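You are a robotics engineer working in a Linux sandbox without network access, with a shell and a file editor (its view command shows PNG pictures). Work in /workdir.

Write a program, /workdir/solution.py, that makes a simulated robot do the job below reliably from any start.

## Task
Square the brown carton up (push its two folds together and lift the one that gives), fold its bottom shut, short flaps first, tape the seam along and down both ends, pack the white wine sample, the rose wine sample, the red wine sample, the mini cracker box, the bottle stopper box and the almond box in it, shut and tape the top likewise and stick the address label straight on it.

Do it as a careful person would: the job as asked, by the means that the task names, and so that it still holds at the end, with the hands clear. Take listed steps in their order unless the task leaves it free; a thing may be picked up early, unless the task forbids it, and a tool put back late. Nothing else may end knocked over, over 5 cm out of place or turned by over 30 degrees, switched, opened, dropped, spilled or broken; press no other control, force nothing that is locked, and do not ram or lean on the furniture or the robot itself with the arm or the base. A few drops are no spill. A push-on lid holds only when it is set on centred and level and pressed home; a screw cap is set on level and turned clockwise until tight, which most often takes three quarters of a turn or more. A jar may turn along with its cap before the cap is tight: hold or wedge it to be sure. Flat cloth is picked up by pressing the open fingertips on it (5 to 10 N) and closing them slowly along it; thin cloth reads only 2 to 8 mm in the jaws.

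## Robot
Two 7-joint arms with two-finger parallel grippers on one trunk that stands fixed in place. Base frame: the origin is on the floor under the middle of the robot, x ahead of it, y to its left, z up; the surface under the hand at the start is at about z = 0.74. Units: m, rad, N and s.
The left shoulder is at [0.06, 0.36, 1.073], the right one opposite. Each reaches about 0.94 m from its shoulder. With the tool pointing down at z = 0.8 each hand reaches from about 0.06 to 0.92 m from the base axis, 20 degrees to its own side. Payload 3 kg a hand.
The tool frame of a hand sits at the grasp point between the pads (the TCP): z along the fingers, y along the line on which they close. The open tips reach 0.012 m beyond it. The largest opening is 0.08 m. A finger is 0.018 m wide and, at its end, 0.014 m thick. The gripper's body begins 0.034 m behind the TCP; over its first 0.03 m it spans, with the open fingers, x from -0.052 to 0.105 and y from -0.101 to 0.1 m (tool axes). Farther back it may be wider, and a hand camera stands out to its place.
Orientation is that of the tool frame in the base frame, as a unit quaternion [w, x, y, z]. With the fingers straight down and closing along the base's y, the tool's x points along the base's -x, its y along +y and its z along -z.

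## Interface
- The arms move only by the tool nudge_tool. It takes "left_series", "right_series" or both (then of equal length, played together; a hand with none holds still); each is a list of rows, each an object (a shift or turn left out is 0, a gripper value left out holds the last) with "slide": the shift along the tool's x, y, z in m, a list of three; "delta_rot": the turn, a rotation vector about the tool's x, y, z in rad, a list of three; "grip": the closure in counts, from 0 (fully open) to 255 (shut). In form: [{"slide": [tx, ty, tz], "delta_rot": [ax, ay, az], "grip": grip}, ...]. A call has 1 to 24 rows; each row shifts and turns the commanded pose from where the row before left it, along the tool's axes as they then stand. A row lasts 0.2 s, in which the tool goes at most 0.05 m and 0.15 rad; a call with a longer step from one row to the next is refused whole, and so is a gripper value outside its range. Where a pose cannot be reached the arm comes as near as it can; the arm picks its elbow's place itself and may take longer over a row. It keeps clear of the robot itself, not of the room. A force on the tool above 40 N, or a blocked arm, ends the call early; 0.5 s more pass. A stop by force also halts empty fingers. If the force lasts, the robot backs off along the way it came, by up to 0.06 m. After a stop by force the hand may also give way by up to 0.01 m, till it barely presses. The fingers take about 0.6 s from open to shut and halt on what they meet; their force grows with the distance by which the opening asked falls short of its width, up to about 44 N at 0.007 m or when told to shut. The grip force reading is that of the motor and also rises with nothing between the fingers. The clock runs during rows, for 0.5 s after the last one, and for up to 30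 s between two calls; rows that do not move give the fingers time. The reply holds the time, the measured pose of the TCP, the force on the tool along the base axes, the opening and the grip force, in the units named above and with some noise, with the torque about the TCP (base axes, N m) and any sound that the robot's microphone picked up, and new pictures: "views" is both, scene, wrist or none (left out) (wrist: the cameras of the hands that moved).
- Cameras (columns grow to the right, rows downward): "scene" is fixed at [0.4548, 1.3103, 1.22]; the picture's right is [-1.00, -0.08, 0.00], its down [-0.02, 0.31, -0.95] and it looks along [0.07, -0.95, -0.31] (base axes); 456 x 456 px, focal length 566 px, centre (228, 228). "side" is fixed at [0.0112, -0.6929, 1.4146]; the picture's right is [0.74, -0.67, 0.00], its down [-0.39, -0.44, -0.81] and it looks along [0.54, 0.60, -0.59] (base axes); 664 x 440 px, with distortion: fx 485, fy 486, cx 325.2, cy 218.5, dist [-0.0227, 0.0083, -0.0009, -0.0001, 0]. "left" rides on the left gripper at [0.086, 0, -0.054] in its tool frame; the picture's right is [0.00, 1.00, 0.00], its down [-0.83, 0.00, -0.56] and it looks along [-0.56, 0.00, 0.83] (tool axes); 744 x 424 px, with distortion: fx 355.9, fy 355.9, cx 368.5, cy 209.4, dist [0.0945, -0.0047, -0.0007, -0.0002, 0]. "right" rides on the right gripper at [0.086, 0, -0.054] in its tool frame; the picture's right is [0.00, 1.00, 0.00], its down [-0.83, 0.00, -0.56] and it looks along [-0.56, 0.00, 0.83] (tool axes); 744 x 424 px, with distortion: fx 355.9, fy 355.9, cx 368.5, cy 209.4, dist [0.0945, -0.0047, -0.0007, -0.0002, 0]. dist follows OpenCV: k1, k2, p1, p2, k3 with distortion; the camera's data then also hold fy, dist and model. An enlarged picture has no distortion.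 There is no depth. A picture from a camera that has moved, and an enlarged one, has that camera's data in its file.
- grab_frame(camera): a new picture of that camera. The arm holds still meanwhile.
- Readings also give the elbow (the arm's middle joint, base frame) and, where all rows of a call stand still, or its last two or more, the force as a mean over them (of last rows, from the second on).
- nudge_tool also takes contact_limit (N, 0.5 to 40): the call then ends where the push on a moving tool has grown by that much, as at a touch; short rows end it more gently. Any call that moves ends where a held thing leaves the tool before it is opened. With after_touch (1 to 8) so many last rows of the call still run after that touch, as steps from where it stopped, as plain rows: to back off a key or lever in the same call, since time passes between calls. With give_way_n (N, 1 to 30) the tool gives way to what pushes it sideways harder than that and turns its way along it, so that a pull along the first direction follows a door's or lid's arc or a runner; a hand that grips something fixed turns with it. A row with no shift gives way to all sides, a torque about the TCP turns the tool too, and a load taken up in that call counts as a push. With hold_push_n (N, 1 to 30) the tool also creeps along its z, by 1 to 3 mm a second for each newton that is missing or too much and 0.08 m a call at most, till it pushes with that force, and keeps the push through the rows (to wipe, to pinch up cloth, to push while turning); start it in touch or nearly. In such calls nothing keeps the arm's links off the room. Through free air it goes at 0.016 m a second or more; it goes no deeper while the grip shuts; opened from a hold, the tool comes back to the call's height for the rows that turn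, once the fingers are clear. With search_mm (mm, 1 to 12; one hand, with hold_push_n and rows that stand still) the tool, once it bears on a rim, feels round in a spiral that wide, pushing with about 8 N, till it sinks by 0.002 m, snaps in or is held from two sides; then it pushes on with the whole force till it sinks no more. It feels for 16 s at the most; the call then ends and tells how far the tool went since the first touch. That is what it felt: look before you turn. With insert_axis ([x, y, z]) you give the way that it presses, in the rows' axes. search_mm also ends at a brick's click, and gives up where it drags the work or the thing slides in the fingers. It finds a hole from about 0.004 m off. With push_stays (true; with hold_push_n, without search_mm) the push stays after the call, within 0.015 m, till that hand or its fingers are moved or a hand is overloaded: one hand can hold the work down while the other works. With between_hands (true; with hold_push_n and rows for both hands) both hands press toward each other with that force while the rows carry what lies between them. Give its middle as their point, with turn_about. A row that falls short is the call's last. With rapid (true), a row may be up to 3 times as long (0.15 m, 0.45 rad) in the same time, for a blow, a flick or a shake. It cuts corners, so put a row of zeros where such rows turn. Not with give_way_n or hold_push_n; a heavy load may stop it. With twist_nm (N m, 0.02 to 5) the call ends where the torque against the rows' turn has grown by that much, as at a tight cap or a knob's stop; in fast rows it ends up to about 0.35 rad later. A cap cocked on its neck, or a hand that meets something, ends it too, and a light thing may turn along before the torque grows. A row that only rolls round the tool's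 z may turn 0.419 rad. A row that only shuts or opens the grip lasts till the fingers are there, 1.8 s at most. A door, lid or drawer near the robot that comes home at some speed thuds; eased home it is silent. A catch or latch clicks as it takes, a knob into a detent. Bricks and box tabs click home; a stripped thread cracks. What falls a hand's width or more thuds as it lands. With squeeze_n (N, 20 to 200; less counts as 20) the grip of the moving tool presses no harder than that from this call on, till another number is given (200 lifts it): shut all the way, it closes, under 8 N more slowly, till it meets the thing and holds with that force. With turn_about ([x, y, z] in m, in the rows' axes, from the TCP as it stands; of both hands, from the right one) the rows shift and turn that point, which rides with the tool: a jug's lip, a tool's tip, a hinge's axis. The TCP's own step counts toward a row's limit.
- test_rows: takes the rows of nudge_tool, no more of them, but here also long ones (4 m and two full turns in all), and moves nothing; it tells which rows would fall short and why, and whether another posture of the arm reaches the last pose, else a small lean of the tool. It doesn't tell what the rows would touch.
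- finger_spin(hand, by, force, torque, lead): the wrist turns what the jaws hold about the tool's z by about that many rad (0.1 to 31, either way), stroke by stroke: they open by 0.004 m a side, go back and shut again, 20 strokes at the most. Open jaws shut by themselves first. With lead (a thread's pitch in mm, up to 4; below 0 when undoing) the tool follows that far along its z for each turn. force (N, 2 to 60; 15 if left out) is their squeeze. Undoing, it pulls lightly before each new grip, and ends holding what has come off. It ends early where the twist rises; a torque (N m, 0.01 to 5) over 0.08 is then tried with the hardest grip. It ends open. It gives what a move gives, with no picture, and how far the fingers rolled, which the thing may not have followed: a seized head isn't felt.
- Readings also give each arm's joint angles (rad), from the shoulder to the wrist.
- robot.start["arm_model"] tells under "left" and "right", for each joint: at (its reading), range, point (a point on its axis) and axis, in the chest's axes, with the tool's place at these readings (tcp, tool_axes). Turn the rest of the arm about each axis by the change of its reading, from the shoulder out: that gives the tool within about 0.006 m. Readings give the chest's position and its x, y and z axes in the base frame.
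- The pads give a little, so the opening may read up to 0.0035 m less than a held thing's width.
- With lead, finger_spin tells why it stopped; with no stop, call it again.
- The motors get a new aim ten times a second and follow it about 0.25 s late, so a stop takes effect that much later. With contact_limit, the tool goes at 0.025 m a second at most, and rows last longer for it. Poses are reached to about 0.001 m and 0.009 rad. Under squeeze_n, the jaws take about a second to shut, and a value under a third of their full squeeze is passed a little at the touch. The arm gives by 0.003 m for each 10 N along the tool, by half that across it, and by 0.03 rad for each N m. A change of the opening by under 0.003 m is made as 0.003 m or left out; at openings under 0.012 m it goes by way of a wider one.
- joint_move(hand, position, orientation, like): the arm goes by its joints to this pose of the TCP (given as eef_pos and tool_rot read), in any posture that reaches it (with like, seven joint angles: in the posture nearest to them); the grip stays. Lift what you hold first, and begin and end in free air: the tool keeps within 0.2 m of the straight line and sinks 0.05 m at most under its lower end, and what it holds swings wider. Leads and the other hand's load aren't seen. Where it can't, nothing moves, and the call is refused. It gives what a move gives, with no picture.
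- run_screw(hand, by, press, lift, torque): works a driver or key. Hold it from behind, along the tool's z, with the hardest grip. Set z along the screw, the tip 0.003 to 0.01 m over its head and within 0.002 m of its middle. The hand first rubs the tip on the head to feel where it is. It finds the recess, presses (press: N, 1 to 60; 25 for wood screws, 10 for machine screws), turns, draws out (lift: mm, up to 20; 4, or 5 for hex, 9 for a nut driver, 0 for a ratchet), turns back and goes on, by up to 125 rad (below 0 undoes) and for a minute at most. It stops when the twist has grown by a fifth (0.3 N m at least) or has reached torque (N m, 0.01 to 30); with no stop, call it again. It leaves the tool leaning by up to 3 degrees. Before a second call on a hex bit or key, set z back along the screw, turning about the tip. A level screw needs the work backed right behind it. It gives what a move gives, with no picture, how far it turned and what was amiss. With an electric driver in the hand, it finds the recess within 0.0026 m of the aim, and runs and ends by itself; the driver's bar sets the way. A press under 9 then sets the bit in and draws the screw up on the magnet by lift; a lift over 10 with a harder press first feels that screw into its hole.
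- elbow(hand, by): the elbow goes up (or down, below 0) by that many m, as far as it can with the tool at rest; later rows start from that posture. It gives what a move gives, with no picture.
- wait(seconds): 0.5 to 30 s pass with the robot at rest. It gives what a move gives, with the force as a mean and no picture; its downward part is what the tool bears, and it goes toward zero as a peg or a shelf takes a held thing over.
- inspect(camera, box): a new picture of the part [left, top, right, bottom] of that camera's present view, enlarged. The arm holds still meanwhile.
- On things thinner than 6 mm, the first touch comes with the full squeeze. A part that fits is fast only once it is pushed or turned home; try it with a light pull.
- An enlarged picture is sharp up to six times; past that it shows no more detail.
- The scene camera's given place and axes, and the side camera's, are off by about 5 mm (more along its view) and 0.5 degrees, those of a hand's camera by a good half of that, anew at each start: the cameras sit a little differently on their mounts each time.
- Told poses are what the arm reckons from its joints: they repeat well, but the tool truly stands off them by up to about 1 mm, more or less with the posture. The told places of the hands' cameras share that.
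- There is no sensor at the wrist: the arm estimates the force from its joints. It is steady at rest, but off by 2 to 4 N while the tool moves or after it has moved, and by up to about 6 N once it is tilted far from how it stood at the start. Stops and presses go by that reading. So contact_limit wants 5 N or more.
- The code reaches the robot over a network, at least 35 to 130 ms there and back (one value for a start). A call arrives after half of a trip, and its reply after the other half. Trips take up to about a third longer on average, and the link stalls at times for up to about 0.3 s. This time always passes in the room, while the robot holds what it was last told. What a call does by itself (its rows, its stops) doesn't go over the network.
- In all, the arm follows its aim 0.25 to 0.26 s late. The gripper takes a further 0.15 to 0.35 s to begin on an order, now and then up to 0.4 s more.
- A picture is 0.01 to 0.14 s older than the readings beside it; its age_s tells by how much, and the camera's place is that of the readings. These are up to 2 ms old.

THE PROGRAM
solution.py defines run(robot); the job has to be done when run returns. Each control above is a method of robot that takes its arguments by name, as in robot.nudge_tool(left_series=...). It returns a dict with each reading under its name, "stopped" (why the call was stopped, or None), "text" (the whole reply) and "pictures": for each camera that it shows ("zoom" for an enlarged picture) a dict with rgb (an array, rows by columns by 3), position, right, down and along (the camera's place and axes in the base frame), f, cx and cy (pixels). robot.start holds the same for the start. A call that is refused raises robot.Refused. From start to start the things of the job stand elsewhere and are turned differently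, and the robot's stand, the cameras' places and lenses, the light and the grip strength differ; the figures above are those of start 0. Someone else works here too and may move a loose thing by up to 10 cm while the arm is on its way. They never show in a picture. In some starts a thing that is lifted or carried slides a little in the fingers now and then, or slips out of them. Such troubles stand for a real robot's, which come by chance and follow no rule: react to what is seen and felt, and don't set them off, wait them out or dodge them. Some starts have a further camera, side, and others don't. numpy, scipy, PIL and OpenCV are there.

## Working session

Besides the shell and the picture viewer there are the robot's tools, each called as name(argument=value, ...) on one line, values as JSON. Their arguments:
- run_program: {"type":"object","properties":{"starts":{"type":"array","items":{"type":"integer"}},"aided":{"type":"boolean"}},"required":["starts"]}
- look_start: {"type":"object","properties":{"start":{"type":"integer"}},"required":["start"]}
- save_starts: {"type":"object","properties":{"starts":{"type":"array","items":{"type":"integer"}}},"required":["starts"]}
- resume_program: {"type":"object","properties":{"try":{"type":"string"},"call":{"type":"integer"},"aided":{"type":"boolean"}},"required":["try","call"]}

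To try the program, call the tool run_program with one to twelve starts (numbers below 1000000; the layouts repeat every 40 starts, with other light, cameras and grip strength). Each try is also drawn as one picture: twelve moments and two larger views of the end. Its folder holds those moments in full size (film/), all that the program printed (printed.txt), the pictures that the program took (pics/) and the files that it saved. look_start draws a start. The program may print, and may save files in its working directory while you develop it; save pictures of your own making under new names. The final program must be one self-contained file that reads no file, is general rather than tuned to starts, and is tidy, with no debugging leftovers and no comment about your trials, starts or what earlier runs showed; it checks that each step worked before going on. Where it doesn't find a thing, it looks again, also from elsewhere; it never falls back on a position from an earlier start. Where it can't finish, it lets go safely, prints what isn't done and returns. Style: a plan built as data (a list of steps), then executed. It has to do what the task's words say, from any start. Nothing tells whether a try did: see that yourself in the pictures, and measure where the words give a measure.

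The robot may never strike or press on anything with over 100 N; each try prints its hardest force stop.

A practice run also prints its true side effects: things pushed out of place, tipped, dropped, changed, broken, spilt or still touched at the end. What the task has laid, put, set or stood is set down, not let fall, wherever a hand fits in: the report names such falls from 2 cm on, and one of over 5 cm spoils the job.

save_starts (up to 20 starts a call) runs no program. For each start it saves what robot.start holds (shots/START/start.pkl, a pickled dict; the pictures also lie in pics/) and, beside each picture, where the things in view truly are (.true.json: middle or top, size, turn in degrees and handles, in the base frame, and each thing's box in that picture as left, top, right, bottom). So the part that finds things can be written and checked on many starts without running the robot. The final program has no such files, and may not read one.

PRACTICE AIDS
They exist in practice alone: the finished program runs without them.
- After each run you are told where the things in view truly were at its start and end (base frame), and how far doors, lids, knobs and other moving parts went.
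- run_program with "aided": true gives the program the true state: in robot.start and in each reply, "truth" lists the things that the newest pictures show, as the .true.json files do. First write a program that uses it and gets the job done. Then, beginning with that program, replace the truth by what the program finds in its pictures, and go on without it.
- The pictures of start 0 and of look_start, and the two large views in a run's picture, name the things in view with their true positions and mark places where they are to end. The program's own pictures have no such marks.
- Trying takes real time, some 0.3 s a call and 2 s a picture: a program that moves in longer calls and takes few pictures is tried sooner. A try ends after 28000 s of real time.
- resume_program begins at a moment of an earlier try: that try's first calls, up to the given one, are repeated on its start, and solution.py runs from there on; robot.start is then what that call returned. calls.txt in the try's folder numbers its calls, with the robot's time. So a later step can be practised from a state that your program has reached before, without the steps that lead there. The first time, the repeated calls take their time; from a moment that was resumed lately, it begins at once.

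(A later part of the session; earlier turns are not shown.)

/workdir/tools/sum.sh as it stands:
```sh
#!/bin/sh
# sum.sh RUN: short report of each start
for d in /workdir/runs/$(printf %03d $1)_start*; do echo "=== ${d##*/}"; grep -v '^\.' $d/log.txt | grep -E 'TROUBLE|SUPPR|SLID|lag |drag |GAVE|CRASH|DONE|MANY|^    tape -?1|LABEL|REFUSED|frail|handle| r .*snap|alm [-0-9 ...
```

run_program(starts=[3,9,27,12,25,62,29,4], aided=true)

```text
start 3: the program ran to its end; ended at 3297 s after 1690 calls; force stops 0; side effects: parcel gun on the floor; picture: runs/075_start3/film.png
truly, at the start (base frame, m): brown carton middle [0.574, 0.198, 0.742], turned -85.0 degrees; white wine sample middle [0.407, 0.44, 0.758], turned -103.0 degrees; brown carton inside top [0.529, 0.195, 0.828], turned -85.0 degrees; rose wine sample middle [0.773, 0.521, 0.758], turned 79.0 degrees; red wine sample middle [0.584, 0.409, 0.758], turned 122.0 degrees; mini cracker box middle [0.739, 0.39, 0.757], turned 109.0 degrees; bottle stopper box middle [0.624, 0.545, 0.756], turned -175.0 degrees; almond box middle [0.81, 0.28, 0.755], turned -96.0 degrees; address label middle [0.654, -0.342, 0.815], turned -85.0 degrees; brown carton back bottom flap middle [0.494, 0.021, 0.752], turned to 0.0 degrees (shut 90.0, open 0.0); brown carton right bottom flap middle [0.501, -0.013, 0.745], turned to -0.0 degrees (shut 90.0, open 0.0); brown carton back wall middle [0.588, 0.029, 0.752], turned to 178.0 degrees (shut 90.0, open 0.0); brown carton front bottom flap middle [0.48, 0.191, 0.742], turned to 0.0 degrees (shut 90.0, open 0.0); brown carton back top flap middle [0.681, 0.037, 0.752], turned to 0.0 degrees (shut 90.0, open 0.0); brown carton left bottom flap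 middle [0.481, 0.226, 0.749], turned to 0.0 degrees (shut 90.0, open 0.0); brown carton left wall middle [0.571, 0.233, 0.749], turned to 2.0 degrees (shut 90.0, open 0.0)
truly, at the end (base frame, m): brown carton middle [0.532, 0.287, 0.792], turned 0.0 degrees; white wine sample middle [0.63, 0.181, 0.765], turned 90.0 degrees; brown carton inside top [0.532, 0.2, 0.748], turned 0.0 degrees; rose wine sample middle [0.435, 0.179, 0.765], turned -90.0 degrees; red wine sample middle [0.594, 0.182, 0.765], turned 90.0 degrees; mini cracker box middle [0.474, 0.18, 0.764], turned 90.0 degrees; bottle stopper box middle [0.536, 0.181, 0.759], turned 90.0 degrees; almond box middle [0.534, 0.181, 0.79], turned 90.0 degrees; address label middle [0.654, -0.342, 0.815], turned -85.0 degrees; brown carton front top flap middle [0.532, 0.244, 0.843], turned to 90.0 degrees (shut 90.0, open 0.0); brown carton left top flap middle [0.453, 0.2, 0.839], turned to 89.8 degrees (shut 90.0, open 0.0); brown carton left wall middle [0.41, 0.2, 0.792], turned to 89.9 degrees (shut 90.0, open 0.0); brown carton back top flap middle [0.532, 0.157, 0.843], turned to 90.0 degrees (shut 90.0, open 0.0); brown carton right top flap middle [0.611, 0.2, 0.839], turned to 89.8 degrees (shut 90.0, open 0.0)
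truly, parts that move: brown carton back bottom flap turns from 90 (shut) to 0 (open) degrees: 0 at the start, -2.8 to 90.3 on the way, 90 at the end; brown carton right bottom flap turns from 90 (shut) to 0 (open) degrees: -0 at the start, -0 to 120.9 on the way, 89.7 at the end; brown carton back wall turns from 90 (shut) to 0 (open) degrees: 178 at the start, 45 to 178 on the way, 90.1 at the end; brown carton front bottom flap turns from 90 (shut) to 0 (open) degrees: 0 at the start, -1.5 to 90.3 on the way, 90 at the end; brown carton back top flap turns from 90 (shut) to 0 (open) degrees: 0 at the start, 0 to 90.3 on the way, 90 at the end; brown carton left bottom flap turns from 90 (shut) to 0 (open) degrees: 0 at the start, 0 to 120.1 on the way, 89.7 at the end; brown carton left wall turns from 90 (shut) to 0 (open) degrees: 2 at the start, 2 to 112.7 on the way, 89.9 at the end; brown carton left top flap turns from 90 (shut) to 0 (open) degrees: 0 at the start, -0.8 to 120 on the way, 89.8 at the end
tape the bottom: the seam is not taped
tape the top: stopped in row 16 (right hand): the held thing left the tool; the commanded pose is now the measured one
tape the top: the seam is not taped
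tape the top: stopped in row 18 (right hand): the held thing left the tool; the commanded pose is now the measured one
tape the top: the tape gun is not to be seen
tape the top: the tape gun is not to be seen
tape the top: the tape gun is not to be seen
tape the top: the tape gun is not to be seen
tape the top: the tape gun is not to be seen
tape the top: the tape gun is not to be seen

start 9: the program ran to its end; ended at 1194 s after 582 calls; force stops 0; side effects: parcel crackers broken; parcel crackers was dropped, not set down; mini cracker box was let fall 27 cm into its place; picture: runs/075_start9/film.png
truly, at the start (base frame, m): brown carton middle [0.528, 0.136, 0.742], turned 7.0 degrees; white wine sample middle [0.4, 0.369, 0.758], turned -16.0 degrees; brown carton inside top [0.534, 0.091, 0.828], turned 7.0 degrees; rose wine sample middle [0.321, 0.309, 0.758], turned -77.0 degrees; red wine sample middle [0.682, 0.426, 0.758], turned 26.0 degrees; mini cracker box middle [0.432, 0.499, 0.757], turned 139.0 degrees; bottle stopper box middle [0.525, 0.414, 0.756], turned -51.0 degrees; almond box middle [0.625, 0.523, 0.755], turned -81.0 degrees; address label middle [0.758, -0.317, 0.815], turned -82.0 degrees; brown carton left bottom flap middle [0.504, 0.042, 0.749], turned to 0.0 degrees (shut 90.0, open 0.0); brown carton front bottom flap middle [0.54, 0.043, 0.742], turned to 0.0 degrees (shut 90.0, open 0.0); brown carton left wall middle [0.494, 0.131, 0.749], turned to 2.0 degrees (shut 90.0, open 0.0); red tape gun middle [0.633, -0.173, 0.769], turned 6.0 degrees; brown carton back bottom flap middle [0.708, 0.063, 0.752], turned to 0.0 degrees (shut 90.0, open 0.0); brown carton left top flap middle [0.483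, 0.221, 0.749], turned to 0.0 degrees (shut 90.0, open 0.0); brown carton front top flap middle [0.517, 0.229, 0.742], turned to 0.0 degrees (shut 90.0, open 0.0)
truly, at the end (base frame, m): brown carton middle [0.54, 0.262, 0.792], turned -1.0 degrees; white wine sample middle [0.636, 0.154, 0.765], turned -90.0 degrees; brown carton inside top [0.539, 0.175, 0.748], turned -1.0 degrees; rose wine sample middle [0.472, 0.156, 0.765], turned -91.0 degrees; red wine sample middle [0.6, 0.156, 0.765], turned -90.0 degrees; mini cracker box middle [0.512, 0.156, 0.759], turned 89.0 degrees; bottle stopper box middle [0.562, 0.155, 0.762], turned -88.0 degrees; almond box middle [0.537, 0.157, 0.789], turned 90.0 degrees; address label middle [0.536, 0.129, 0.845], turned -91.0 degrees; brown carton front top flap middle [0.539, 0.218, 0.843], turned to 90.2 degrees (shut 90.0, open 0.0); brown carton left top flap middle [0.46, 0.176, 0.839], turned to 89.9 degrees (shut 90.0, open 0.0); brown carton left wall middle [0.417, 0.177, 0.792], turned to 89.8 degrees (shut 90.0, open 0.0)
truly, parts that move: brown carton left bottom flap turns from 90 (shut) to 0 (open) degrees: 0 at the start, 0 to 122.3 on the way, 89.7 at the end; brown carton front bottom flap turns from 90 (shut) to 0 (open) degrees: 0 at the start, -1.5 to 90.3 on the way, 90 at the end; brown carton left wall turns from 90 (shut) to 0 (open) degrees: 2 at the start, 2 to 112 on the way, 89.8 at the end; brown carton back bottom flap turns from 90 (shut) to 0 (open) degrees: 0 at the start, -2.7 to 90.3 on the way, 90 at the end; brown carton left top flap turns from 90 (shut) to 0 (open) degrees: 0 at the start, -0.6 to 119.8 on the way, 89.9 at the end; brown carton front top flap turns from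 90 (shut) to 0 (open) degrees: 0 at the start, -1.5 to 90.3 on the way, 90.2 at the end; brown carton back top flap turns from 90 (shut) to 0 (open) degrees: 0 at the start, 0 to 90.3 on the way, 90.2 at the end; brown carton right top flap turns from 90 (shut) to 0 (open) degrees: -0 at the start, -0.1 to 121.1 on the way, 89.9 at the end
tape the bottom: stopped in row 18 (right hand): the held thing left the tool; the commanded pose is now the measured one
tape the top: stopped in row 13 (right hand): the held thing left the tool; the commanded pose is now the measured one

start 27: the program ran to its end; ended at 1391 s after 723 calls; force stops 9, the hardest at 48 N; side effects: none; picture: runs/075_start27/film.png
truly, at the start (base frame, m): brown carton middle [0.604, 0.0, 0.742], turned -104.0 degrees; white wine sample middle [0.601, 0.374, 0.758], turned 34.0 degrees; brown carton inside top [0.56, 0.011, 0.828], turned -104.0 degrees; rose wine sample middle [0.642, 0.18, 0.758], turned -119.0 degrees; red wine sample middle [0.851, -0.031, 0.758], turned -148.0 degrees; mini cracker box middle [0.54, 0.281, 0.757], turned 22.0 degrees; bottle stopper box middle [0.734, 0.285, 0.756], turned 115.0 degrees; almond box middle [0.789, 0.146, 0.755], turned 14.0 degrees; address label middle [0.508, -0.538, 0.815], turned -104.0 degrees; brown carton back bottom flap middle [0.472, -0.143, 0.752], turned to 0.0 degrees (shut 90.0, open 0.0); brown carton back wall middle [0.563, -0.165, 0.752], turned to 178.0 degrees (shut 90.0, open 0.0); brown carton right bottom flap middle [0.467, -0.178, 0.745], turned to -0.0 degrees (shut 90.0, open 0.0); brown carton front bottom flap middle [0.512, 0.022, 0.742], turned to 0.0 degrees (shut 90.0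, open 0.0); brown carton back top flap middle [0.654, -0.187, 0.752], turned to 0.0 degrees (shut 90.0, open 0.0); brown carton left bottom flap middle [0.525, 0.056, 0.749], turned to 0.0 degrees (shut 90.0, open 0.0); brown carton left wall middle [0.612, 0.034, 0.749], turned to 2.0 degrees (shut 90.0, open 0.0)
truly, at the end (base frame, m): brown carton middle [0.617, 0.218, 0.792], turned -9.0 degrees; white wine sample middle [0.697, 0.096, 0.765], turned -99.0 degrees; brown carton inside top [0.604, 0.132, 0.748], turned -9.0 degrees; rose wine sample middle [0.504, 0.127, 0.765], turned 81.0 degrees; red wine sample middle [0.661, 0.103, 0.765], turned 81.0 degrees; mini cracker box middle [0.543, 0.121, 0.764], turned -99.0 degrees; bottle stopper box middle [0.603, 0.115, 0.759], turned 81.0 degrees; almond box middle [0.6, 0.113, 0.79], turned -99.0 degrees; address label middle [0.508, -0.538, 0.815], turned -104.0 degrees; label feeder middle [0.533, -0.544, 0.777], turned -104.0 degrees; brown carton front top flap middle [0.617, 0.217, 0.886], turned to 0.8 degrees (shut 90.0, open 0.0); red tape gun middle [0.535, -0.38, 0.769], turned -14.0 degrees; brown carton left top flap middle [0.526, 0.144, 0.841], turned to 87.2 degrees (shut 90.0, open 0.0)
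truly, parts that move: brown carton back bottom flap turns from 90 (shut) to 0 (open) degrees: 0 at the start, -3 to 90.3 on the way, 90 at the end; brown carton back wall turns from 90 (shut) to 0 (open) degrees: 178 at the start, 45 to 178 on the way, 90.2 at the end; brown carton right bottom flap turns from 90 (shut) to 0 (open) degrees: -0 at the start, -0 to 120.3 on the way, 89.7 at the end; brown carton front bottom flap turns from 90 (shut) to 0 (open) degrees: 0 at the start, -1.5 to 90.3 on the way, 90 at the end; brown carton back top flap turns from 90 (shut) to 0 (open) degrees: 0 at the start, 0 to 90.3 on the way, 50.4 at the end; brown carton left bottom flap turns from 90 (shut) to 0 (open) degrees: 0 at the start, 0 to 119.6 on the way, 89.7 at the end; brown carton left wall turns from 90 (shut) to 0 (open) degrees: 2 at the start, 2 to 115.4 on the way, 89.8 at the end; brown carton right wall turns from 90 (shut) to 0 (open) degrees: 2 at the start, 2 to 135 on the way, 89.8 at the end
tape the top: stopped in row 9 (left hand): the force on the tool passed its limit at 47 N (the readings are from after the stop); the commanded pose is now the measured one
tape the top: stopped in row 8 (left hand): the force on the tool passed its limit at 48 N (the readings are from after the stop); the commanded pose is now the measured one
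tape the top: stopped in row 8 (left hand): the force on the tool passed its limit at 46 N (the readings are from after the stop); the commanded pose is now the measured one
tape the top: stopped in row 9 (left hand): the force on the tool passed its limit at 48 N (the readings are from after the stop); the commanded pose is now the measured one
tape the top: stopped in row 9 (left hand): the force on the tool passed its limit at 46 N (the readings are from after the stop); the commanded pose is now the measured one
tape the top: stopped in row 9 (left hand): the force on the tool passed its limit at 44 N (the readings are from after the stop); the commanded pose is now the measured one
tape the top: stopped in row 8 (left hand): the force on the tool passed its limit at 47 N (the readings are from after the stop); the commanded pose is now the measured one
tape the top: stopped in row 9 (left hand): the force on the tool passed its limit at 47 N (the readings are from after the stop); the commanded pose is now the measured one
tape the top: stopped in row 9 (left hand): the force on the tool passed its limit at 42 N (the readings are from after the stop); the commanded pose is now the measured one

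start 12: the program ran to its end; ended at 661 s after 354 calls; force stops 0; side effects: none; picture: runs/075_start12/film.png
truly, at the start (base frame, m): brown carton middle [0.576, -0.108, 0.742], turned 36.0 degrees; white wine sample middle [0.45, 0.222, 0.758], turned 32.0 degrees; brown carton inside top [0.602, -0.144, 0.828], turned 36.0 degrees; rose wine sample middle [0.638, 0.168, 0.758], turned 15.0 degrees; red wine sample middle [0.487, 0.447, 0.758], turned -178.0 degrees; mini cracker box middle [0.471, 0.326, 0.757], turned 137.0 degrees; bottle stopper box middle [0.475, 0.136, 0.756], turned -169.0 degrees; almond box middle [0.582, 0.255, 0.755], turned -163.0 degrees; address label middle [0.599, -0.545, 0.815], turned -54.0 degrees; brown carton left bottom flap middle [0.6, -0.201, 0.749], turned to 0.0 degrees (shut 90.0, open 0.0); red tape gun middle [0.619, -0.336, 0.769], turned -11.0 degrees; brown carton left wall middle [0.547, -0.129, 0.749], turned to 2.0 degrees (shut 90.0, open 0.0); brown carton front bottom flap middle [0.631, -0.184, 0.742], turned to 0.0 degrees (shut 90.0, open 0.0); brown carton left top flap middle [0.494, -0.056, 0.749], turned to 0.0 degrees (shut 90.0, open 0.0); brown carton front top flap middle [0.52, -0.032, 0.742], turned to 0.0 degrees (shut 90.0, open 0.0); brown carton back top flap middle [0.658, 0.068, 0.752], turned to 0.0 degrees (shut 90.0, open 0.0)
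truly, at the end (base frame, m): brown carton middle [0.539, 0.252, 0.876], turned 179.0 degrees; white wine sample middle [0.666, 0.351, 0.758], turned 45.0 degrees; brown carton inside top [0.536, 0.166, 0.921], turned 179.0 degrees; rose wine sample middle [0.767, 0.276, 0.758], turned 0.0 degrees; red wine sample middle [0.487, 0.447, 0.758], turned -178.0 degrees; mini cracker box middle [0.465, 0.323, 0.757], turned 90.0 degrees; bottle stopper box middle [0.54, 0.353, 0.756], turned -90.0 degrees; almond box middle [0.616, 0.452, 0.755], turned -134.0 degrees; address label middle [0.599, -0.545, 0.815], turned -54.0 degrees; brown carton front bottom flap middle [0.538, 0.218, 0.953], turned to 52.9 degrees (shut 90.0, open 0.0); brown carton right bottom flap middle [0.457, 0.167, 0.925], turned to 87.6 degrees (shut 90.0, open 0.0); brown carton right wall middle [0.414, 0.169, 0.876], turned to 89.8 degrees (shut 90.0, open 0.0); brown carton back bottom flap middle [0.535, 0.113, 0.953], turned to 52.8 degrees (shut 90.0, open 0.0); brown carton left bottom flap middle [0.615, 0.164, 0.925], turned to 87.6 degrees (shut 90.0, open 0.0); label feeder middle [0.62, -0.53, 0.777], turned -54.0 degrees; brown carton front top flap middle [0.539, 0.251, 0.783], turned to 1.2 degrees (shut 90.0, open 0.0)
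truly, parts that move: brown carton left bottom flap turns from 90 (shut) to 0 (open) degrees: 0 at the start, 0 to 121.4 on the way, 87.6 at the end; brown carton left wall turns from 90 (shut) to 0 (open) degrees: 2 at the start, 2 to 113 on the way, 89.8 at the end; brown carton front bottom flap turns from 90 (shut) to 0 (open) degrees: 0 at the start, -1.5 to 90.3 on the way, 52.9 at the end; brown carton left top flap turns from 90 (shut) to 0 (open) degrees: 0 at the start, 0 to 1.2 on the way, 1.2 at the end; brown carton front top flap turns from 90 (shut) to 0 (open) degrees: 0 at the start, 0 to 1.2 on the way, 1.2 at the end; brown carton back top flap turns from 90 (shut) to 0 (open) degrees: 0 at the start, 0 to 1.3 on the way, 1.3 at the end; brown carton right top flap turns from 90 (shut) to 0 (open) degrees: -0 at the start, -0.1 to 0.1 on the way, 0 at the end; brown carton back wall turns from 90 (shut) to 0 (open) degrees: 178 at the start, 45.4 to 178 on the way, 90.2 at the end
make room: stopped in row 7 (left hand): the held thing left the tool; the commanded pose is now the measured one
tape the bottom: stopped in row 6 (right hand): the held thing left the tool; the commanded pose is now the measured one
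tape the bottom: the tape gun cannot be got at
tape the bottom: the tape gun cannot be got at
tape the bottom: the tape gun cannot be got at
tape the bottom: the tape gun cannot be got at
tape the bottom: the tape gun cannot be got at
tape the bottom: the tape gun cannot be got at
tape the bottom: the tape gun cannot be got at
tape the bottom: the tape gun cannot be got at

start 25: the program ran to its end; ended at 3735 s after 1869 calls; force stops 0; side effects: none; picture: runs/075_start25/film.png
truly, at the start (base frame, m): brown carton middle [0.607, -0.066, 0.742], turned -97.0 degrees; white wine sample middle [0.54, 0.101, 0.758], turned -17.0 degrees; brown carton inside top [0.563, -0.061, 0.828], turned -97.0 degrees; rose wine sample middle [0.849, 0.259, 0.758], turned -9.0 degrees; red wine sample middle [0.805, -0.175, 0.758], turned 164.0 degrees; mini cracker box middle [0.688, 0.286, 0.757], turned -72.0 degrees; bottle stopper box middle [0.76, 0.26, 0.756], turned 82.0 degrees; almond box middle [0.839, 0.16, 0.755], turned -3.0 degrees; address label middle [0.576, -0.612, 0.815], turned -97.0 degrees; brown carton back wall middle [0.587, -0.235, 0.752], turned to 178.0 degrees (shut 90.0, open 0.0); brown carton back bottom flap middle [0.493, -0.224, 0.752], turned to 0.0 degrees (shut 90.0, open 0.0); brown carton right wall middle [0.582, -0.27, 0.745], turned to 2.0 degrees (shut 90.0, open 0.0); brown carton right bottom flap middle [0.493, -0.259, 0.745], turned to -0.0 degrees (shut 90.0, open 0.0); brown carton back top flap middle [0.68, -0.246, 0.752], turned to 0.0 degrees (shut 90.0, open 0.0); brown carton front bottom flap middle [0.514, -0.055, 0.742], turned to 0.0 degrees (shut 90.0, open 0.0); brown carton left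 wall middle [0.611, -0.032, 0.749], turned to 2.0 degrees (shut 90.0, open 0.0)
truly, at the end (base frame, m): brown carton middle [0.604, 0.206, 0.792], turned -5.0 degrees; white wine sample middle [0.693, 0.094, 0.765], turned 85.0 degrees; red wine sample middle [0.657, 0.096, 0.765], turned 85.0 degrees; mini cracker box middle [0.586, 0.104, 0.764], turned -94.0 degrees; almond box middle [0.597, 0.116, 0.831], turned -95.0 degrees; address label middle [0.576, -0.612, 0.815], turned -97.0 degrees; red tape gun middle [0.588, -0.224, 0.769], turned -27.0 degrees; brown carton back top flap middle [0.593, 0.076, 0.847], turned to 84.8 degrees (shut 90.0, open 0.0)
truly, parts that move: brown carton back wall turns from 90 (shut) to 0 (open) degrees: 178 at the start, 45 to 178 on the way, 90 at the end; brown carton back bottom flap turns from 90 (shut) to 0 (open) degrees: 0 at the start, -2.8 to 90.3 on the way, 90 at the end; brown carton right wall turns from 90 (shut) to 0 (open) degrees: 2 at the start, 2 to 135 on the way, 90 at the end; brown carton right bottom flap turns from 90 (shut) to 0 (open) degrees: -0 at the start, -0 to 119 on the way, 89.7 at the end; brown carton back top flap turns from 90 (shut) to 0 (open) degrees: 0 at the start, -0.1 to 86.9 on the way, 84.8 at the end; brown carton front bottom flap turns from 90 (shut) to 0 (open) degrees: 0 at the start, -1.5 to 90.3 on the way, 90 at the end; brown carton left wall turns from 90 (shut) to 0 (open) degrees: 2 at the start, 2 to 112.7 on the way, 90 at the end; brown carton right top flap turns from 90 (shut) to 0 (open) degrees: -0 at the start, -2.1 to 119.7 on the way, 89.5 at the end
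pack the almond box: stopped in row 16 (left hand): the held thing left the tool; the commanded pose is now the measured one
tape the top: stopped in row 8 (right hand): the held thing left the tool; the commanded pose is now the measured one
The tape gun has slid in the hand, and is taken anew.
tape the top: the seam is not taped
tape the top: the seam is not taped
tape the top: the seam is not taped
tape the top: stopped in row 11 (right hand): the held thing left the tool; the commanded pose is now the measured one
tape the top: the seam is not taped
tape the top: stopped in row 6 (right hand): the held thing left the tool; the commanded pose is now the measured one
tape the top: stopped in row 6 (right hand): the held thing left the tool; the commanded pose is now the measured one
tape the top: stopped in row 24 (right hand): the held thing left the tool; the commanded pose is now the measured one

start 62: the program ran to its end; ended at 1042 s after 530 calls; force stops 0; side effects: none; picture: runs/075_start62/film.png
truly, at the start (base frame, m): brown carton middle [0.464, 0.164, 0.742], turned -72.0 degrees; white wine sample middle [0.445, 0.414, 0.758], turned -19.0 degrees; brown carton inside top [0.422, 0.15, 0.828], turned -72.0 degrees; rose wine sample middle [0.68, 0.177, 0.758], turned -76.0 degrees; red wine sample middle [0.693, 0.539, 0.758], turned -42.0 degrees; mini cracker box middle [0.46, 0.502, 0.757], turned 16.0 degrees; bottle stopper box middle [0.571, 0.591, 0.756], turned -99.0 degrees; almond box middle [0.565, 0.39, 0.755], turned 150.0 degrees; address label middle [0.66, -0.342, 0.815], turned -79.0 degrees; brown carton back wall middle [0.516, 0.002, 0.752], turned to 178.0 degrees (shut 90.0, open 0.0); brown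 carton back bottom flap middle [0.427, -0.027, 0.752], turned to 0.0 degrees (shut 90.0, open 0.0); brown carton right wall middle [0.527, -0.031, 0.745], turned to 2.0 degrees (shut 90.0, open 0.0); brown carton right bottom flap middle [0.442, -0.059, 0.745], turned to -0.0 degrees (shut 90.0, open 0.0); brown carton back top flap middle [0.606, 0.031, 0.752], turned to 0.0 degrees (shut 90.0, open 0.0); brown carton front bottom flap middle [0.375, 0.135, 0.742], turned to 0.0 degrees (shut 90.0, open 0.0); brown carton left wall middle [0.453, 0.197, 0.749], turned to 2.0 degrees (shut 90.0, open 0.0)
truly, at the end (base frame, m): brown carton middle [0.529, 0.254, 0.792], turned 0.0 degrees; white wine sample middle [0.627, 0.149, 0.765], turned -90.0 degrees; brown carton inside top [0.528, 0.167, 0.748], turned 0.0 degrees; rose wine sample middle [0.43, 0.147, 0.765], turned 89.0 degrees; red wine sample middle [0.591, 0.147, 0.765], turned -90.0 degrees; mini cracker box middle [0.469, 0.149, 0.764], turned -91.0 degrees; bottle stopper box middle [0.531, 0.147, 0.759], turned 90.0 degrees; almond box middle [0.529, 0.147, 0.79], turned 89.0 degrees; address label middle [0.534, 0.126, 0.846], turned -89.0 degrees; brown carton front top flap middle [0.528, 0.211, 0.843], turned to 90.2 degrees (shut 90.0, open 0.0); brown carton left top flap middle [0.449, 0.168, 0.839], turned to 89.9 degrees (shut 90.0, open 0.0)
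truly, parts that move: brown carton back wall turns from 90 (shut) to 0 (open) degrees: 178 at the start, 45 to 178 on the way, 90.2 at the end; brown carton back bottom flap turns from 90 (shut) to 0 (open) degrees: 0 at the start, -2.8 to 90.3 on the way, 90 at the end; brown carton right wall turns from 90 (shut) to 0 (open) degrees: 2 at the start, 2 to 135 on the way, 89.8 at the end; brown carton right bottom flap turns from 90 (shut) to 0 (open) degrees: -0 at the start, -0 to 118.9 on the way, 89.7 at the end; brown carton back top flap turns from 90 (shut) to 0 (open) degrees: 0 at the start, -0.2 to 90.3 on the way, 90.2 at the end; brown carton front bottom flap turns from 90 (shut) to 0 (open) degrees: 0 at the start, -1.5 to 90.3 on the way, 90 at the end; brown carton left wall turns from 90 (shut) to 0 (open) degrees: 2 at the start, 2 to 112.8 on the way, 89.8 at the end; brown carton left top flap turns from 90 (shut) to 0 (open) degrees: 0 at the start, 0 to 118.6 on the way, 89.9 at the end

start 29: the program ran to its end; ended at 1088 s after 553 calls; force stops 0; side effects: parcel crackers broken; parcel crackers was dropped, not set down; mini cracker box was let fall 27 cm into its place; picture: runs/075_start29/film.png
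truly, at the start (base frame, m): brown carton middle [0.566, 0.17, 0.742], turned 25.0 degrees; white wine sample middle [0.48, 0.389, 0.758], turned 180.0 degrees; brown carton inside top [0.585, 0.13, 0.828], turned 25.0 degrees; rose wine sample middle [0.375, 0.556, 0.758], turned 11.0 degrees; red wine sample middle [0.635, 0.408, 0.758], turned 7.0 degrees; mini cracker box middle [0.41, 0.471, 0.757], turned 6.0 degrees; bottle stopper box middle [0.601, 0.518, 0.756], turned -30.0 degrees; almond box middle [0.739, 0.479, 0.755], turned 2.0 degrees; address label middle [0.753, -0.302, 0.815], turned -104.0 degrees; brown carton front top flap middle [0.527, 0.255, 0.742], turned to 0.0 degrees (shut 90.0, open 0.0); brown carton left top flap middle [0.496, 0.237, 0.749], turned to 0.0 degrees (shut 90.0, open 0.0); brown carton left bottom flap middle [0.573, 0.074, 0.749], turned to 0.0 degrees (shut 90.0, open 0.0); brown carton left wall middle [0.535, 0.155, 0.749], turned to 2.0 degrees (shut 90.0, open 0.0); brown carton back top flap middle [0.68, 0.327, 0.752], turned to 0.0 degrees (shut 90.0, open 0.0); brown carton front bottom flap middle [0.606, 0.085, 0.742], turned to 0.0 degrees (shut 90.0, open 0.0); brown carton right top flap middle [0.714, 0.339, 0.745], turned to -0.0 degrees (shut 90.0, open 0.0)
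truly, at the end (base frame, m): brown carton middle [0.556, 0.294, 0.792], turned -1.0 degrees; white wine sample middle [0.652, 0.186, 0.765], turned 89.0 degrees; brown carton inside top [0.554, 0.207, 0.748], turned -1.0 degrees; rose wine sample middle [0.49, 0.19, 0.765], turned -92.0 degrees; red wine sample middle [0.616, 0.19, 0.765], turned -91.0 degrees; mini cracker box middle [0.554, 0.189, 0.76], turned -91.0 degrees; bottle stopper box middle [0.556, 0.19, 0.793], turned -91.0 degrees; almond box middle [0.553, 0.191, 0.824], turned -91.0 degrees; address label middle [0.555, 0.162, 0.845], turned -91.0 degrees; brown carton front top flap middle [0.555, 0.251, 0.843], turned to 90.2 degrees (shut 90.0, open 0.0); brown carton left top flap middle [0.476, 0.209, 0.839], turned to 89.9 degrees (shut 90.0, open 0.0); brown carton left wall middle [0.432, 0.21, 0.792], turned to 89.8 degrees (shut 90.0, open 0.0); brown carton back top flap middle [0.553, 0.163, 0.843], turned to 90.2 degrees (shut 90.0, open 0.0); brown carton right top flap middle [0.633, 0.205, 0.839], turned to 89.9 degrees (shut 90.0, open 0.0)
truly, parts that move: brown carton front top flap turns from 90 (shut) to 0 (open) degrees: 0 at the start, -1.5 to 90.3 on the way, 90.2 at the end; brown carton left top flap turns from 90 (shut) to 0 (open) degrees: 0 at the start, -0.9 to 119.7 on the way, 89.9 at the end; brown carton left bottom flap turns from 90 (shut) to 0 (open) degrees: 0 at the start, 0 to 120.1 on the way, 89.7 at the end; brown carton left wall turns from 90 (shut) to 0 (open) degrees: 2 at the start, 2 to 134.7 on the way, 89.8 at the end; brown carton back top flap turns from 90 (shut) to 0 (open) degrees: 0 at the start, 0 to 90.3 on the way, 90.2 at the end;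 brown carton front bottom flap turns from 90 (shut) to 0 (open) degrees: 0 at the start, -1.4 to 90.3 on the way, 90 at the end; brown carton right top flap turns from 90 (shut) to 0 (open) degrees: -0 at the start, -0 to 120 on the way, 89.9 at the end; brown carton back wall turns from 90 (shut) to 0 (open) degrees: 178 at the start, 45.3 to 178 on the way, 90.2 at the end
tape the bottom: stopped in row 23 (right hand): the held thing left the tool; the commanded pose is now the measured one

start 4: the program ran to its end; ended at 1116 s after 564 calls; force stops 0; side effects: none; picture: runs/075_start4/film.png
truly, at the start (base frame, m): brown carton middle [0.595, 0.039, 0.742], turned -55.0 degrees; white wine sample middle [0.492, 0.26, 0.758], turned -90.0 degrees; brown carton inside top [0.558, 0.013, 0.828], turned -55.0 degrees; rose wine sample middle [0.635, 0.429, 0.758], turned 115.0 degrees; red wine sample middle [0.823, 0.133, 0.758], turned 133.0 degrees; mini cracker box middle [0.46, 0.408, 0.757], turned -49.0 degrees; bottle stopper box middle [0.803, 0.298, 0.756], turned -101.0 degrees; almond box middle [0.631, 0.265, 0.755], turned 24.0 degrees; address label middle [0.767, -0.508, 0.815], turned -99.0 degrees; brown carton left bottom flap middle [0.501, 0.016, 0.749], turned to 0.0 degrees (shut 90.0, open 0.0); brown carton front bottom flap middle [0.518, -0.015, 0.742], turned to 0.0 degrees (shut 90.0, open 0.0); brown carton left wall middle [0.575, 0.067, 0.749], turned to 2.0 degrees (shut 90.0, open 0.0); brown carton back bottom flap middle [0.616, -0.154, 0.752], turned to 0.0 degrees (shut 90.0, open 0.0); brown carton left top flap middle [0.648, 0.119, 0.749], turned to 0.0 degrees (shut 90.0, open 0.0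); brown carton right bottom flap middle [0.639, -0.181, 0.745], turned to -0.0 degrees (shut 90.0, open 0.0); brown carton back wall middle [0.693, -0.1, 0.752], turned to 178.0 degrees (shut 90.0, open 0.0)
truly, at the end (base frame, m): brown carton middle [0.567, 0.258, 0.792], turned -1.0 degrees; white wine sample middle [0.664, 0.149, 0.765], turned 90.0 degrees; brown carton inside top [0.566, 0.171, 0.748], turned -1.0 degrees; rose wine sample middle [0.469, 0.152, 0.765], turned -91.0 degrees; red wine sample middle [0.628, 0.151, 0.765], turned 90.0 degrees; mini cracker box middle [0.508, 0.153, 0.764], turned -91.0 degrees; bottle stopper box middle [0.567, 0.152, 0.759], turned 89.0 degrees; almond box middle [0.566, 0.151, 0.79], turned 89.0 degrees; address label middle [0.575, 0.129, 0.845], turned -90.0 degrees; brown carton front top flap middle [0.566, 0.215, 0.843], turned to 90.2 degrees (shut 90.0, open 0.0); brown carton left top flap middle [0.487, 0.173, 0.839], turned to 89.9 degrees (shut 90.0, open 0.0)
truly, parts that move: brown carton left bottom flap turns from 90 (shut) to 0 (open) degrees: 0 at the start, 0 to 120.4 on the way, 89.7 at the end; brown carton front bottom flap turns from 90 (shut) to 0 (open) degrees: 0 at the start, -1.4 to 90.3 on the way, 90 at the end; brown carton left wall turns from 90 (shut) to 0 (open) degrees: 2 at the start, 2 to 113.5 on the way, 89.7 at the end; brown carton back bottom flap turns from 90 (shut) to 0 (open) degrees: 0 at the start, -2.9 to 90.3 on the way, 90 at the end; brown carton left top flap turns from 90 (shut) to 0 (open) degrees: 0 at the start, -1 to 119.2 on the way, 89.9 at the end; brown carton right bottom flap turns from 90 (shut) to 0 (open) degrees: -0 at the start, -0.1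 to 120.4 on the way, 89.7 at the end; brown carton back wall turns from 90 (shut) to 0 (open) degrees: 178 at the start, 45 to 178 on the way, 90.3 at the end; brown carton right wall turns from 90 (shut) to 0 (open) degrees: 2 at the start, 2 to 135 on the way, 89.7 at the end
```

```bash
cd /workdir; W=330 sh tools/sum.sh 75 | grep -v 'not to be seen\|passed its limit\|cannot be got' | sed 's/stopped in row [0-9]* //; s/; the commanded pose is now the measured one//; s/ move:318 follow:288//' | cut -c1-300 | head -90
```

```text
=== 075_start12
fr 0.0416 2.2 TROUBLE (left hand): the held thing left the tool @make_room:2163 clear_items:2151 <genexpr>:2151 move_thing:2136 put_at:1219 carry:1212
h-16.5,0.1 h-15.3,-0.2 TROUBLE (right hand): the held thing left the tool @tape_seam:1776 draw_tape:1756 roll_tape:1721
GAVE UP
=== 075_start25
h-17.8,-1.7 h-16.8,0.8 L3.5 h-17.3,1.2 h-17.0,0.1 L5.0 507.7:snap h-21.0,-0.9  tape 1 [33 31 31 33 34 34 36 38 39 38 34 33] [19 16 17 17 17 16 17 17 17 18 16 4 1 0 1]
 tape -1 [47 46 45 44 61 60 55 40 40 34 35 42] [41 37 34 35 33 31 31 30 30 29 28 19 1 3 1]
fr 0.0417 1.6 TROUBLE (left hand): the held thing left the tool @pack:1923 put_in:1889 carry:1212
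 IN whi 97,-20,25 y0 t0 | ros -66,-21,25 y0 t0 | red 61,-20,25 y0 t0 | min -10,-20,24 y1 t90 | bot 1,-20,61 y0 t0 | alm 0,-19,92 y0 t0
h-16.3,-1.6 h-16.5,1.5 L14.5 L14.2 L13.7 L12.9 L12.3 h-20.5,0.9 1136.0:snap, rip, rip, rip h-21.5,-1. L24.6 L26.3 L26.1 L26.0 L25.7 1155.0:rip, snap h-23.3,-1.7  tape 1 [18 23 24 26 26 22 26 18 9 1 0 19] [24 22 21 22 21 20 20 21 25 27 29 26 29 27 29]
 tape -1 [ 1 48 45 45 60 63 59 43 40 26 0 1] [ 1 1 1 2 0 2 1 3 5 25 25 24 20 21 21]
h-17.8,-1.7 TROUBLE (right hand): the held thing left the tool @tape_seam:1776 draw_tape:1750 carry:1212
 tape 1 [18 21 23 23 24 19 20 17 8 1 1 21] [23 21 20 20 19 18 17 22 26 26 28 29 29 30 31]
 tape -1 [ 0 47 44 43 46 48 45 42 41 28 1 1] [ 2 2 2 2 3 2 3 2 3 28 29 29 27 26 26]
h-15.3,-1.7 h-14.0,1. L15.4 L15.2 L14.9 L14.0 L12.9 h-16.8,-0.4 1358.8:snap h-18.3,-0.9 L5.8 1367.8:snap h-18.5,-0.2  tape 1 [18 23 25 27 29 21 23 18 10 1 1 24] [22 21 20 19 18 18 19 21 26 26 28 28 30 32 32]
 tape -1 [ 2 46 46 46 57 63 63 44 41 29 1 2] [39 34 36 34 35 33 33 31 30 28 28 27 28 25 24]
h-17.5,-1.2 h-16.5,1.1 L14.1 L13.3 L13.1 L12.4 L11.4 h-18.0,0. 1477.1:snap h-20.3,-0.5 L6.8 1486.0:snap h-25.3,-1.8  tape 1 [17 18 19 20 22 21 21 20 9 1 1 28] [23 21 20 19 18 19 17 21 25 27 27 28 30 30 31]
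 tape -1 [ 0 47 43 43 59 63 59 42 37 26 1 2] [40 40 35 33 31 33 31 30 31 29 27 26 25 24 24]
h-14.5,-1.2 h-14.3,0.9 L13.6 L13.1 L12.7 L11.9 L10.8 h-16.0,-0.4 1597.6:snap h-17.0,-1.1 L5.7 1606.6:snap h-15.5,-0.8  tape 1 [17 19 21 23 25 24 23 18 13 1 1 27] [22 21 21 19 19 18 19 19 24 26 28 28 28 31 31]
 tape -1 [ 1 48 45 44 56 60 62 39 38 28 2 1] [37 38 36 33 34 36 32 30 30 29 29 26 26 24 24]
h-14.5,-1.6 h-29.8,-1.3  SLID
h-29.8,-2.5 TROUBLE the seam is not taped @tape_seam:1780
 tape 1 [17 17 18 19 22 23 22 23 8 1 1 31] [21 21 21 19 19 18 18 20 25 26 27 30 30 31 32]
 tape -1 [ 1 46 44 43 59 62 62 42 39 25 1 1] [41 37 36 34 34 33 32 32 29 29 29 27 26 25 25]
h-17.5,-1.3 h-15.5,0.5 L13.7 L13.5 L12.8 L11.9 L11.7 h-17.0,-0.7 1809.3:snap h-18.0,-1.7 L6.1 1818.2:snap h-16.5,-1.8  tape 1 [18 20 21 24 27 22 28 23 14 1 2 32] [21 21 20 19 18 18 18 21 25 26 28 30 28 31 32]
 tape -1 [ 1 47 44 42 60 64 61 41 38 27 1 1] [41 38 36 37 33 34 32 30 32 29 29 28 25 26 25]
h-16.5,-1.4 h-14.5,0.7 L14.6 L15.0 L14.7 L14.2 L13.7 h-17.8,0.5 1927.0:snap h-19.0,-1.8 L27.2 L29.7 L28.8 L29.3 L29.1 h-19.5,-2.  tape 1 [20 23 21 24 28 24 27 25 15 1 0 33] [22 23 21 20 20 20 18 19 24 27 26 27 29 29 30]
 tape -1 [ 0 47 46 45 61 63 60 41 36 27 1 1] [35 35 31 31 30 26 27 26 26 23 23 22 23 20 20]
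h-17.5,-1.1 h-16.3,1.4 L16.1 L15.5 L14.6 L13.6 L13.0 h-18.8,0.2 2076.2:snap h-19.8,-0.9 L6.4 2085.1:snap h-19.0,-0.4  tape 1 [17 19 20 22 24 23 24 22 19 1 1 32] [22 22 21 19 19 18 19 19 25 26 27 28 30 31 31]
 tape -1 [ 1 48 45 43 59 62 61 41 38 28 2 0] [39 37 36 33 32 30 31 30 29 30 29 27 25 24 24]
h-14.8,-1.1 h-14.5,1. L16.0 L15.1 L14.5 L13.9 L12.2 h-16.8,0.3 2193.6:snap h-17.8,-1.1 L5.6 2202.5:snap h-16.8,-0.3 TROUBLE the seam is not taped @tape_seam:1780
 tape 1 [18 18 19 22 24 23 25 22 16 1 2 31] [22 21 20 19 18 18 18 20 26 27 26 29 28 31 31]
 tape -1 [ 1 46 45 47 61 63 62 43 41 31 1 0] [37 37 34 35 34 30 31 31 28 28 27 27 24 25 22]
h-14.5,-1.6 h-13.8,0.3 L14.5 L13.5 L13.5 L12.6 L11.1 h-15.3,-0.3 2321.4:snap h-15.8,-1.7 L6.8 2330.3:snap h-16.0,-1.  tape 1 [19 20 20 22 26 25 26 24 20 1 1 32] [23 21 21 20 19 18 19 19 25 26 26 29 30 31 31]
 tape -1 [ 0 47 45 43 57 63 61 40 38 32 0 2] [38 36 36 33 36 34 31 30 30 29 29 27 26 26 24]
h-14.8,-1.5 h-13.5,1. L14.6 L13.4 L13.9 L12.4 L11.7 h-16.5,-0.9 2438.9:snap h-16.3,-2.1 L6.6 2447.8:snap h-15.8,-0.9  tape 1 [19 21 23 24 27 27 28 25 15 1 1 32] [23 21 20 19 18 18 19 20 25 27 28 28 30 32 31]
 tape -1 [ 1 45 44 45 58 65 63 40 39 28 1 2] [39 36 34 34 33 31 32 32 31 29 27 29 25 23 23]
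h-14.8,-1.4 h-14.8,1.1 L14.2 L13.0 L12.7 L11.5 L10.2 h-16.0,-0.9 2555.4:snap h-16.8,-1.5 L7.0 2564.3:snap h-15.3,-0.7  tape 1 [19 20 22 24 27 28 26 25 22 1 1 31] [21 20 20 19 18 18 18 19 25 26 27 28 30 31 31]
 tape -1 [ 1 48 45 43 60 62 63 40 36 34 1 0] [37 38 35 34 33 33 33 30 30 30 28 28 24 24 23]
h-14.5,-1.8 h-13.3,3.6 L15.5 L14.9 L14.6 L13.8 L12.5 h-13.8,2.9 2674.8:snap h-14.0,1. L5.5 2683.7:snap h-11.8,2.3 TROUBLE the seam is not taped @tape_seam:1780
 tape 1 [18 19 20 21 23 24 24 24 11 0 1 32] [21 21 19 19 19 18 18 21 25 27 28 29 30 31 31]
 tape -1 [ 1 46 45 45 57 63 61 39 38 29 1 2] [39 38 35 36 34 31 34 32 31 29 28 27 24 24 24]
h-15.5,-1.4 TROUBLE (right hand): the held thing left the tool @tape_seam:1776 draw_tape:1750 carry:1212
 tape 1 [18 20 20 22 25 25 25 24 13 1 2 31] [22 22 20 19 19 18 19 19 27 26 26 29 30 32 31]
 tape -1 [ 1 47 45 44 44 46 44 41 37 28 0 1] [39 37 37 35 34 32 31 31 29 29 29 28 26 25 23]
h-14.3,-1.8 h-13.3,0.4 L13.6 L13.1 L12.1 L11.3 L10.3 h-16.0,-0.2 2903.1:snap h-16.5,-1.4 L5.9 2912.0:snap h-15.8,-0.8  tape 1 [18 19 21 22 25 26 27 24 23 1 1 31] [21 21 19 18 18 20 18 19 26 27 29 29 28 30 31]
 tape -1 [ 1 46 44 43 62 62 60 40 39 32 1 1] [38 37 37 35 34 34 31 31 30 29 28 27 26 24 22]
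h-16.0,-1.5 h-15.5,0.8 L14.5 L14.1 L13.6 L12.7 L11.5 h-17.0,0.3 3023.6:snap h-17.8,-0.9 L7.2 3032.5:snap h-16.3,-0.7  tape 1 [19 20 21 23 26 25 27 26 20 1 1 30] [22 20 19 19 18 19 19 19 26 27 26 28 29 31 31]
 tape -1 [ 0 46 45 44 60 61 61 40 36 29 0 1] [40 36 35 34 33 32 30 30 29 28 28 28 26 25 24]
h-13.8,-1.8 h-13.5,0.5 L15.2 L14.4 L13.7 L12.8 L11.3 h-13.8,-0.8 3142.3:snap h-15.8,-1.4 L6.5 3151.2:snap h-14.8,-0.1  tape 1 [19 19 21 22 25 26 27 26 18 1 2 31] [22 20 20 20 19 18 19 21 27 26 29 28 31 32 32]
 tape -1 [ 1 45 43 43 57 61 61 39 38 26 0 1] [38 37 36 35 33 32 32 29 29 29 29 26 26 24 23]
h-15.0,-1.3 h-14.0,0.7 L13.7 L13.4 L11.8 L10.8 L9.3 h-16.3,0.2 3260.3:snap h-16.8,-0.5 L6.8 3269.2:snap h-14.8,-0. TROUBLE the seam is not taped @tape_seam:1780
 tape 1 [19 19 20 22 26 26 27 26 13 1 1 31] [22 21 20 19 17 18 17 22 25 26 29 30 30 31 31]
 tape -1 [ 2 46 42 43 56 60 60 41 39 32 1 2] [38 38 39 36 34 32 30 30 30 29 28 27 26 24 21]
h-14.3,-1.5 TROUBLE (right hand): the held thing left the tool @tape_seam:1776 draw_tape:1750 carry:1212
 tape 1 [19 20 21 22 25 27 26 25 23 1 1 31] [22 21 20 19 18 18 18 19 24 27 26 29 29 31 31]
 tape -1 [ 0 44 44 44 45 46 46 40 35 34 1 1] [41 38 36 34 35 32 31 29 32 29 29 28 25 25 24]
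h-12.5,-1.2 h-13.0,0.9 L14.6 L14.4 L13.6 L12.6 L10.9 h-13.0,-0.1 3465.0:snap h-13.8,-0.8 L5.4 3473.9:snap h-15.8,-1.6 TROUBLE (right hand): the held thing left the tool @tape_seam:1777 put_at:1219 carry:1212
 tape 1 [19 19 21 22 25 26 26 26 17 1 1 30] [21 21 19 19 19 18 17 21 25 27 28 29 30 31 32]
 tape -1 [ 0 45 44 44 44 46 44 39 36 29 0 2] [39 37 37 36 31 33 32 30 31 30 30 29 28 27 24]
h-15.3,-1.2 h-14.3,0.2 L15.4 L14.4 L14.0 L13.2 L11.7 h-16.3,0.5 3601.7:snap h-16.3,-0. L6.4 3610.6:snap h-15.3,0.1  tape 1 [19 20 21 23 25 27 26 26 14 1 1 31] [22 21 19 19 19 18 18 21 27 27 28 30 31 31 31]
 tape -1 [ 1 43 44 42 44 47 43 38 39 28 1 3] [40 38 37 34 33 35 33 31 30 28 28 29 25 25 23]
h-29.8,-1.2 TROUBLE (right hand): the held thing left the tool @tape_seam:1776 draw_tape:1750 carry:1212
GAVE UP
=== 075_start27
fr 0.0416 2.8 h-16.0,-1.9 h-15.8,-0.4 L4.8 h-16.5,-0. h-16.0,-0.1 L3.9 454.8:rip, snap h-16.0,0.2  tape 1 [22 23 24 25 26 28 30 34 35 33 34 29] [22 20 21 16 18 19 17 19 16 18 17 15 1 1 1]
 tape -1 [48 46 45 44 47 53 42 40 39 37 36 43] [49 45 44 43 41 40 39 39 37 36 34 9 0 1 0]
fr 0.0419 2.0  IN whi 97,-23,25 y0 t0 | ros -97,-23,25 y0 t0 | red 61,-21,25 y0 t0 | min -57,-23,24 y0 t0 | bot 2,-20,19 y0 t0 | alm 0,-21,50 y0 t0
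GAVE UP
=== 075_start29
h-17.0,-0.5 h-16.5,1. L3.2 h-16.5,0.6 h-18.5,0.6 L2.9 423.6:snap h-17.5,1.7 TROUBLE (right hand): the held thing left the tool @tape_seam:1777 put_at:1219 carry:1212
 tape 1 [53 41 37 35 36 38 42 43 43 42 38 38] [27 28 28 26 26 25 26 26 25 27 25 13 1 1 1]
 tape -1 [42 42 44 46 43 40 42 40 41 39 39 39] [26 23 24 21 22 21 21 20 20 20 19 9 1 1 0]
fr 0.0417 1.8  IN whi 97,-22,25 y0 t0 | ros -63,-22,25 y0 t0 | red 61,-19,25 y0 t0 | min 0,-21,21 y0 t0 | bot 2,-20,54 y0 t0 | alm 0,-20,85 y0 t0
h-19.5,0.2 h-18.0,0.6 L2.0 h-19.3,1.9 h-21.3,1.6 L3.1 959.1:snap h-21.8,-0.1  tape 1 [48 39 34 31 35 36 40 43 42 43 38 39] [25 23 22 22 22 21 20 19 21 23 22 21 23 22 22]
 tape -1 [42 42 45 46 58 60 42 40 38 38 37 37] [22 20 21 21 19 20 20 20 18 19 18 18 19 17 16]
 LABEL [ 0. -47. 2.] yaw 0.4 tilt 0
DONE
=== 075_start3
h-17.0,-0.1 h-15.5,5.1 L3.3 h-16.3,5.1 h-16.0,4.7 L3.0 324.3:snap h-17.0,4.6  tape 1 [38 34 35 34 34 33 37 38 40 39 34 31] [17 18 16 16 17 17 18 17 17 17 17 9 1 0 1]
 tape -1 [44 44 43 46 54 52 47 44 41 39 36 37] [2 2 2 1 1 0 1 0 1 1 1 1 1 1 1]
h-16.5,-1.1 h-14.5,1. L3.1 h-16.5,0.9 h-17.8,0.6 L2.7 438.4:snap h-16.3,-0.1  tape 1 [34 29 30 31 34 34 34 39 37 35 30 31] [17 17 16 17 18 16 16 15 18 15 16 7 2 1 2]
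 tape -1 [42 43 42 45 55 52 50 42 41 39 36 36] [3 3 3 1 0 1 1 3 2 1 1 2 0 1 0]
h-17.3,-0.8 h-16.5,0.5 L2.3 h-17.3,0.8 h-18.5,0. L1.3 550.1:snap h-22.5,-1.3  tape 1 [34 34 31 32 33 32 32 39 36 40 33 29] [21 18 17 16 19 16 16 16 18 16 18 6 2 1 2]
 tape -1 [44 44 43 47 54 51 48 43 41 39 37 37] [2 2 2 2 3 1 3 2 2 1 1 0 1 1 0]
h-15.3,-1.6 h-19.5,-0.7 L16.6 L16.1 L15.2 L14.1 L12.0 h-22.3,-0.5 656.0:snap h-22.3,-1.2 L3.8 h-24.3,-1.3 TROUBLE the seam is not taped @tape_seam:1780
 tape 1 [35 32 31 32 32 32 35 37 38 39 33 30] [18 20 16 17 20 16 16 18 17 16 17 8 1 2 1]
 tape -1 [44 43 42 45 54 52 49 41 39 38 36 36] [2 2 2 3 3 1 1 2 1 0 1 1 1 1 1]
h-15.0,-1.6 h-14.0,4.5 L3.8 h-14.8,5.1 h-15.3,4. L2.5 786.6:snap h-14.8,3.5  tape 1 [34 33 34 31 33 35 34 36 37 39 32 29] [20 18 17 19 18 15 19 16 17 19 20 6 4 1 1]
 tape -1 [44 43 43 46 53 52 48 42 41 38 36 37] [31 29 18 2 2 2 1 2 1 1 0 1 1 1 1]
```

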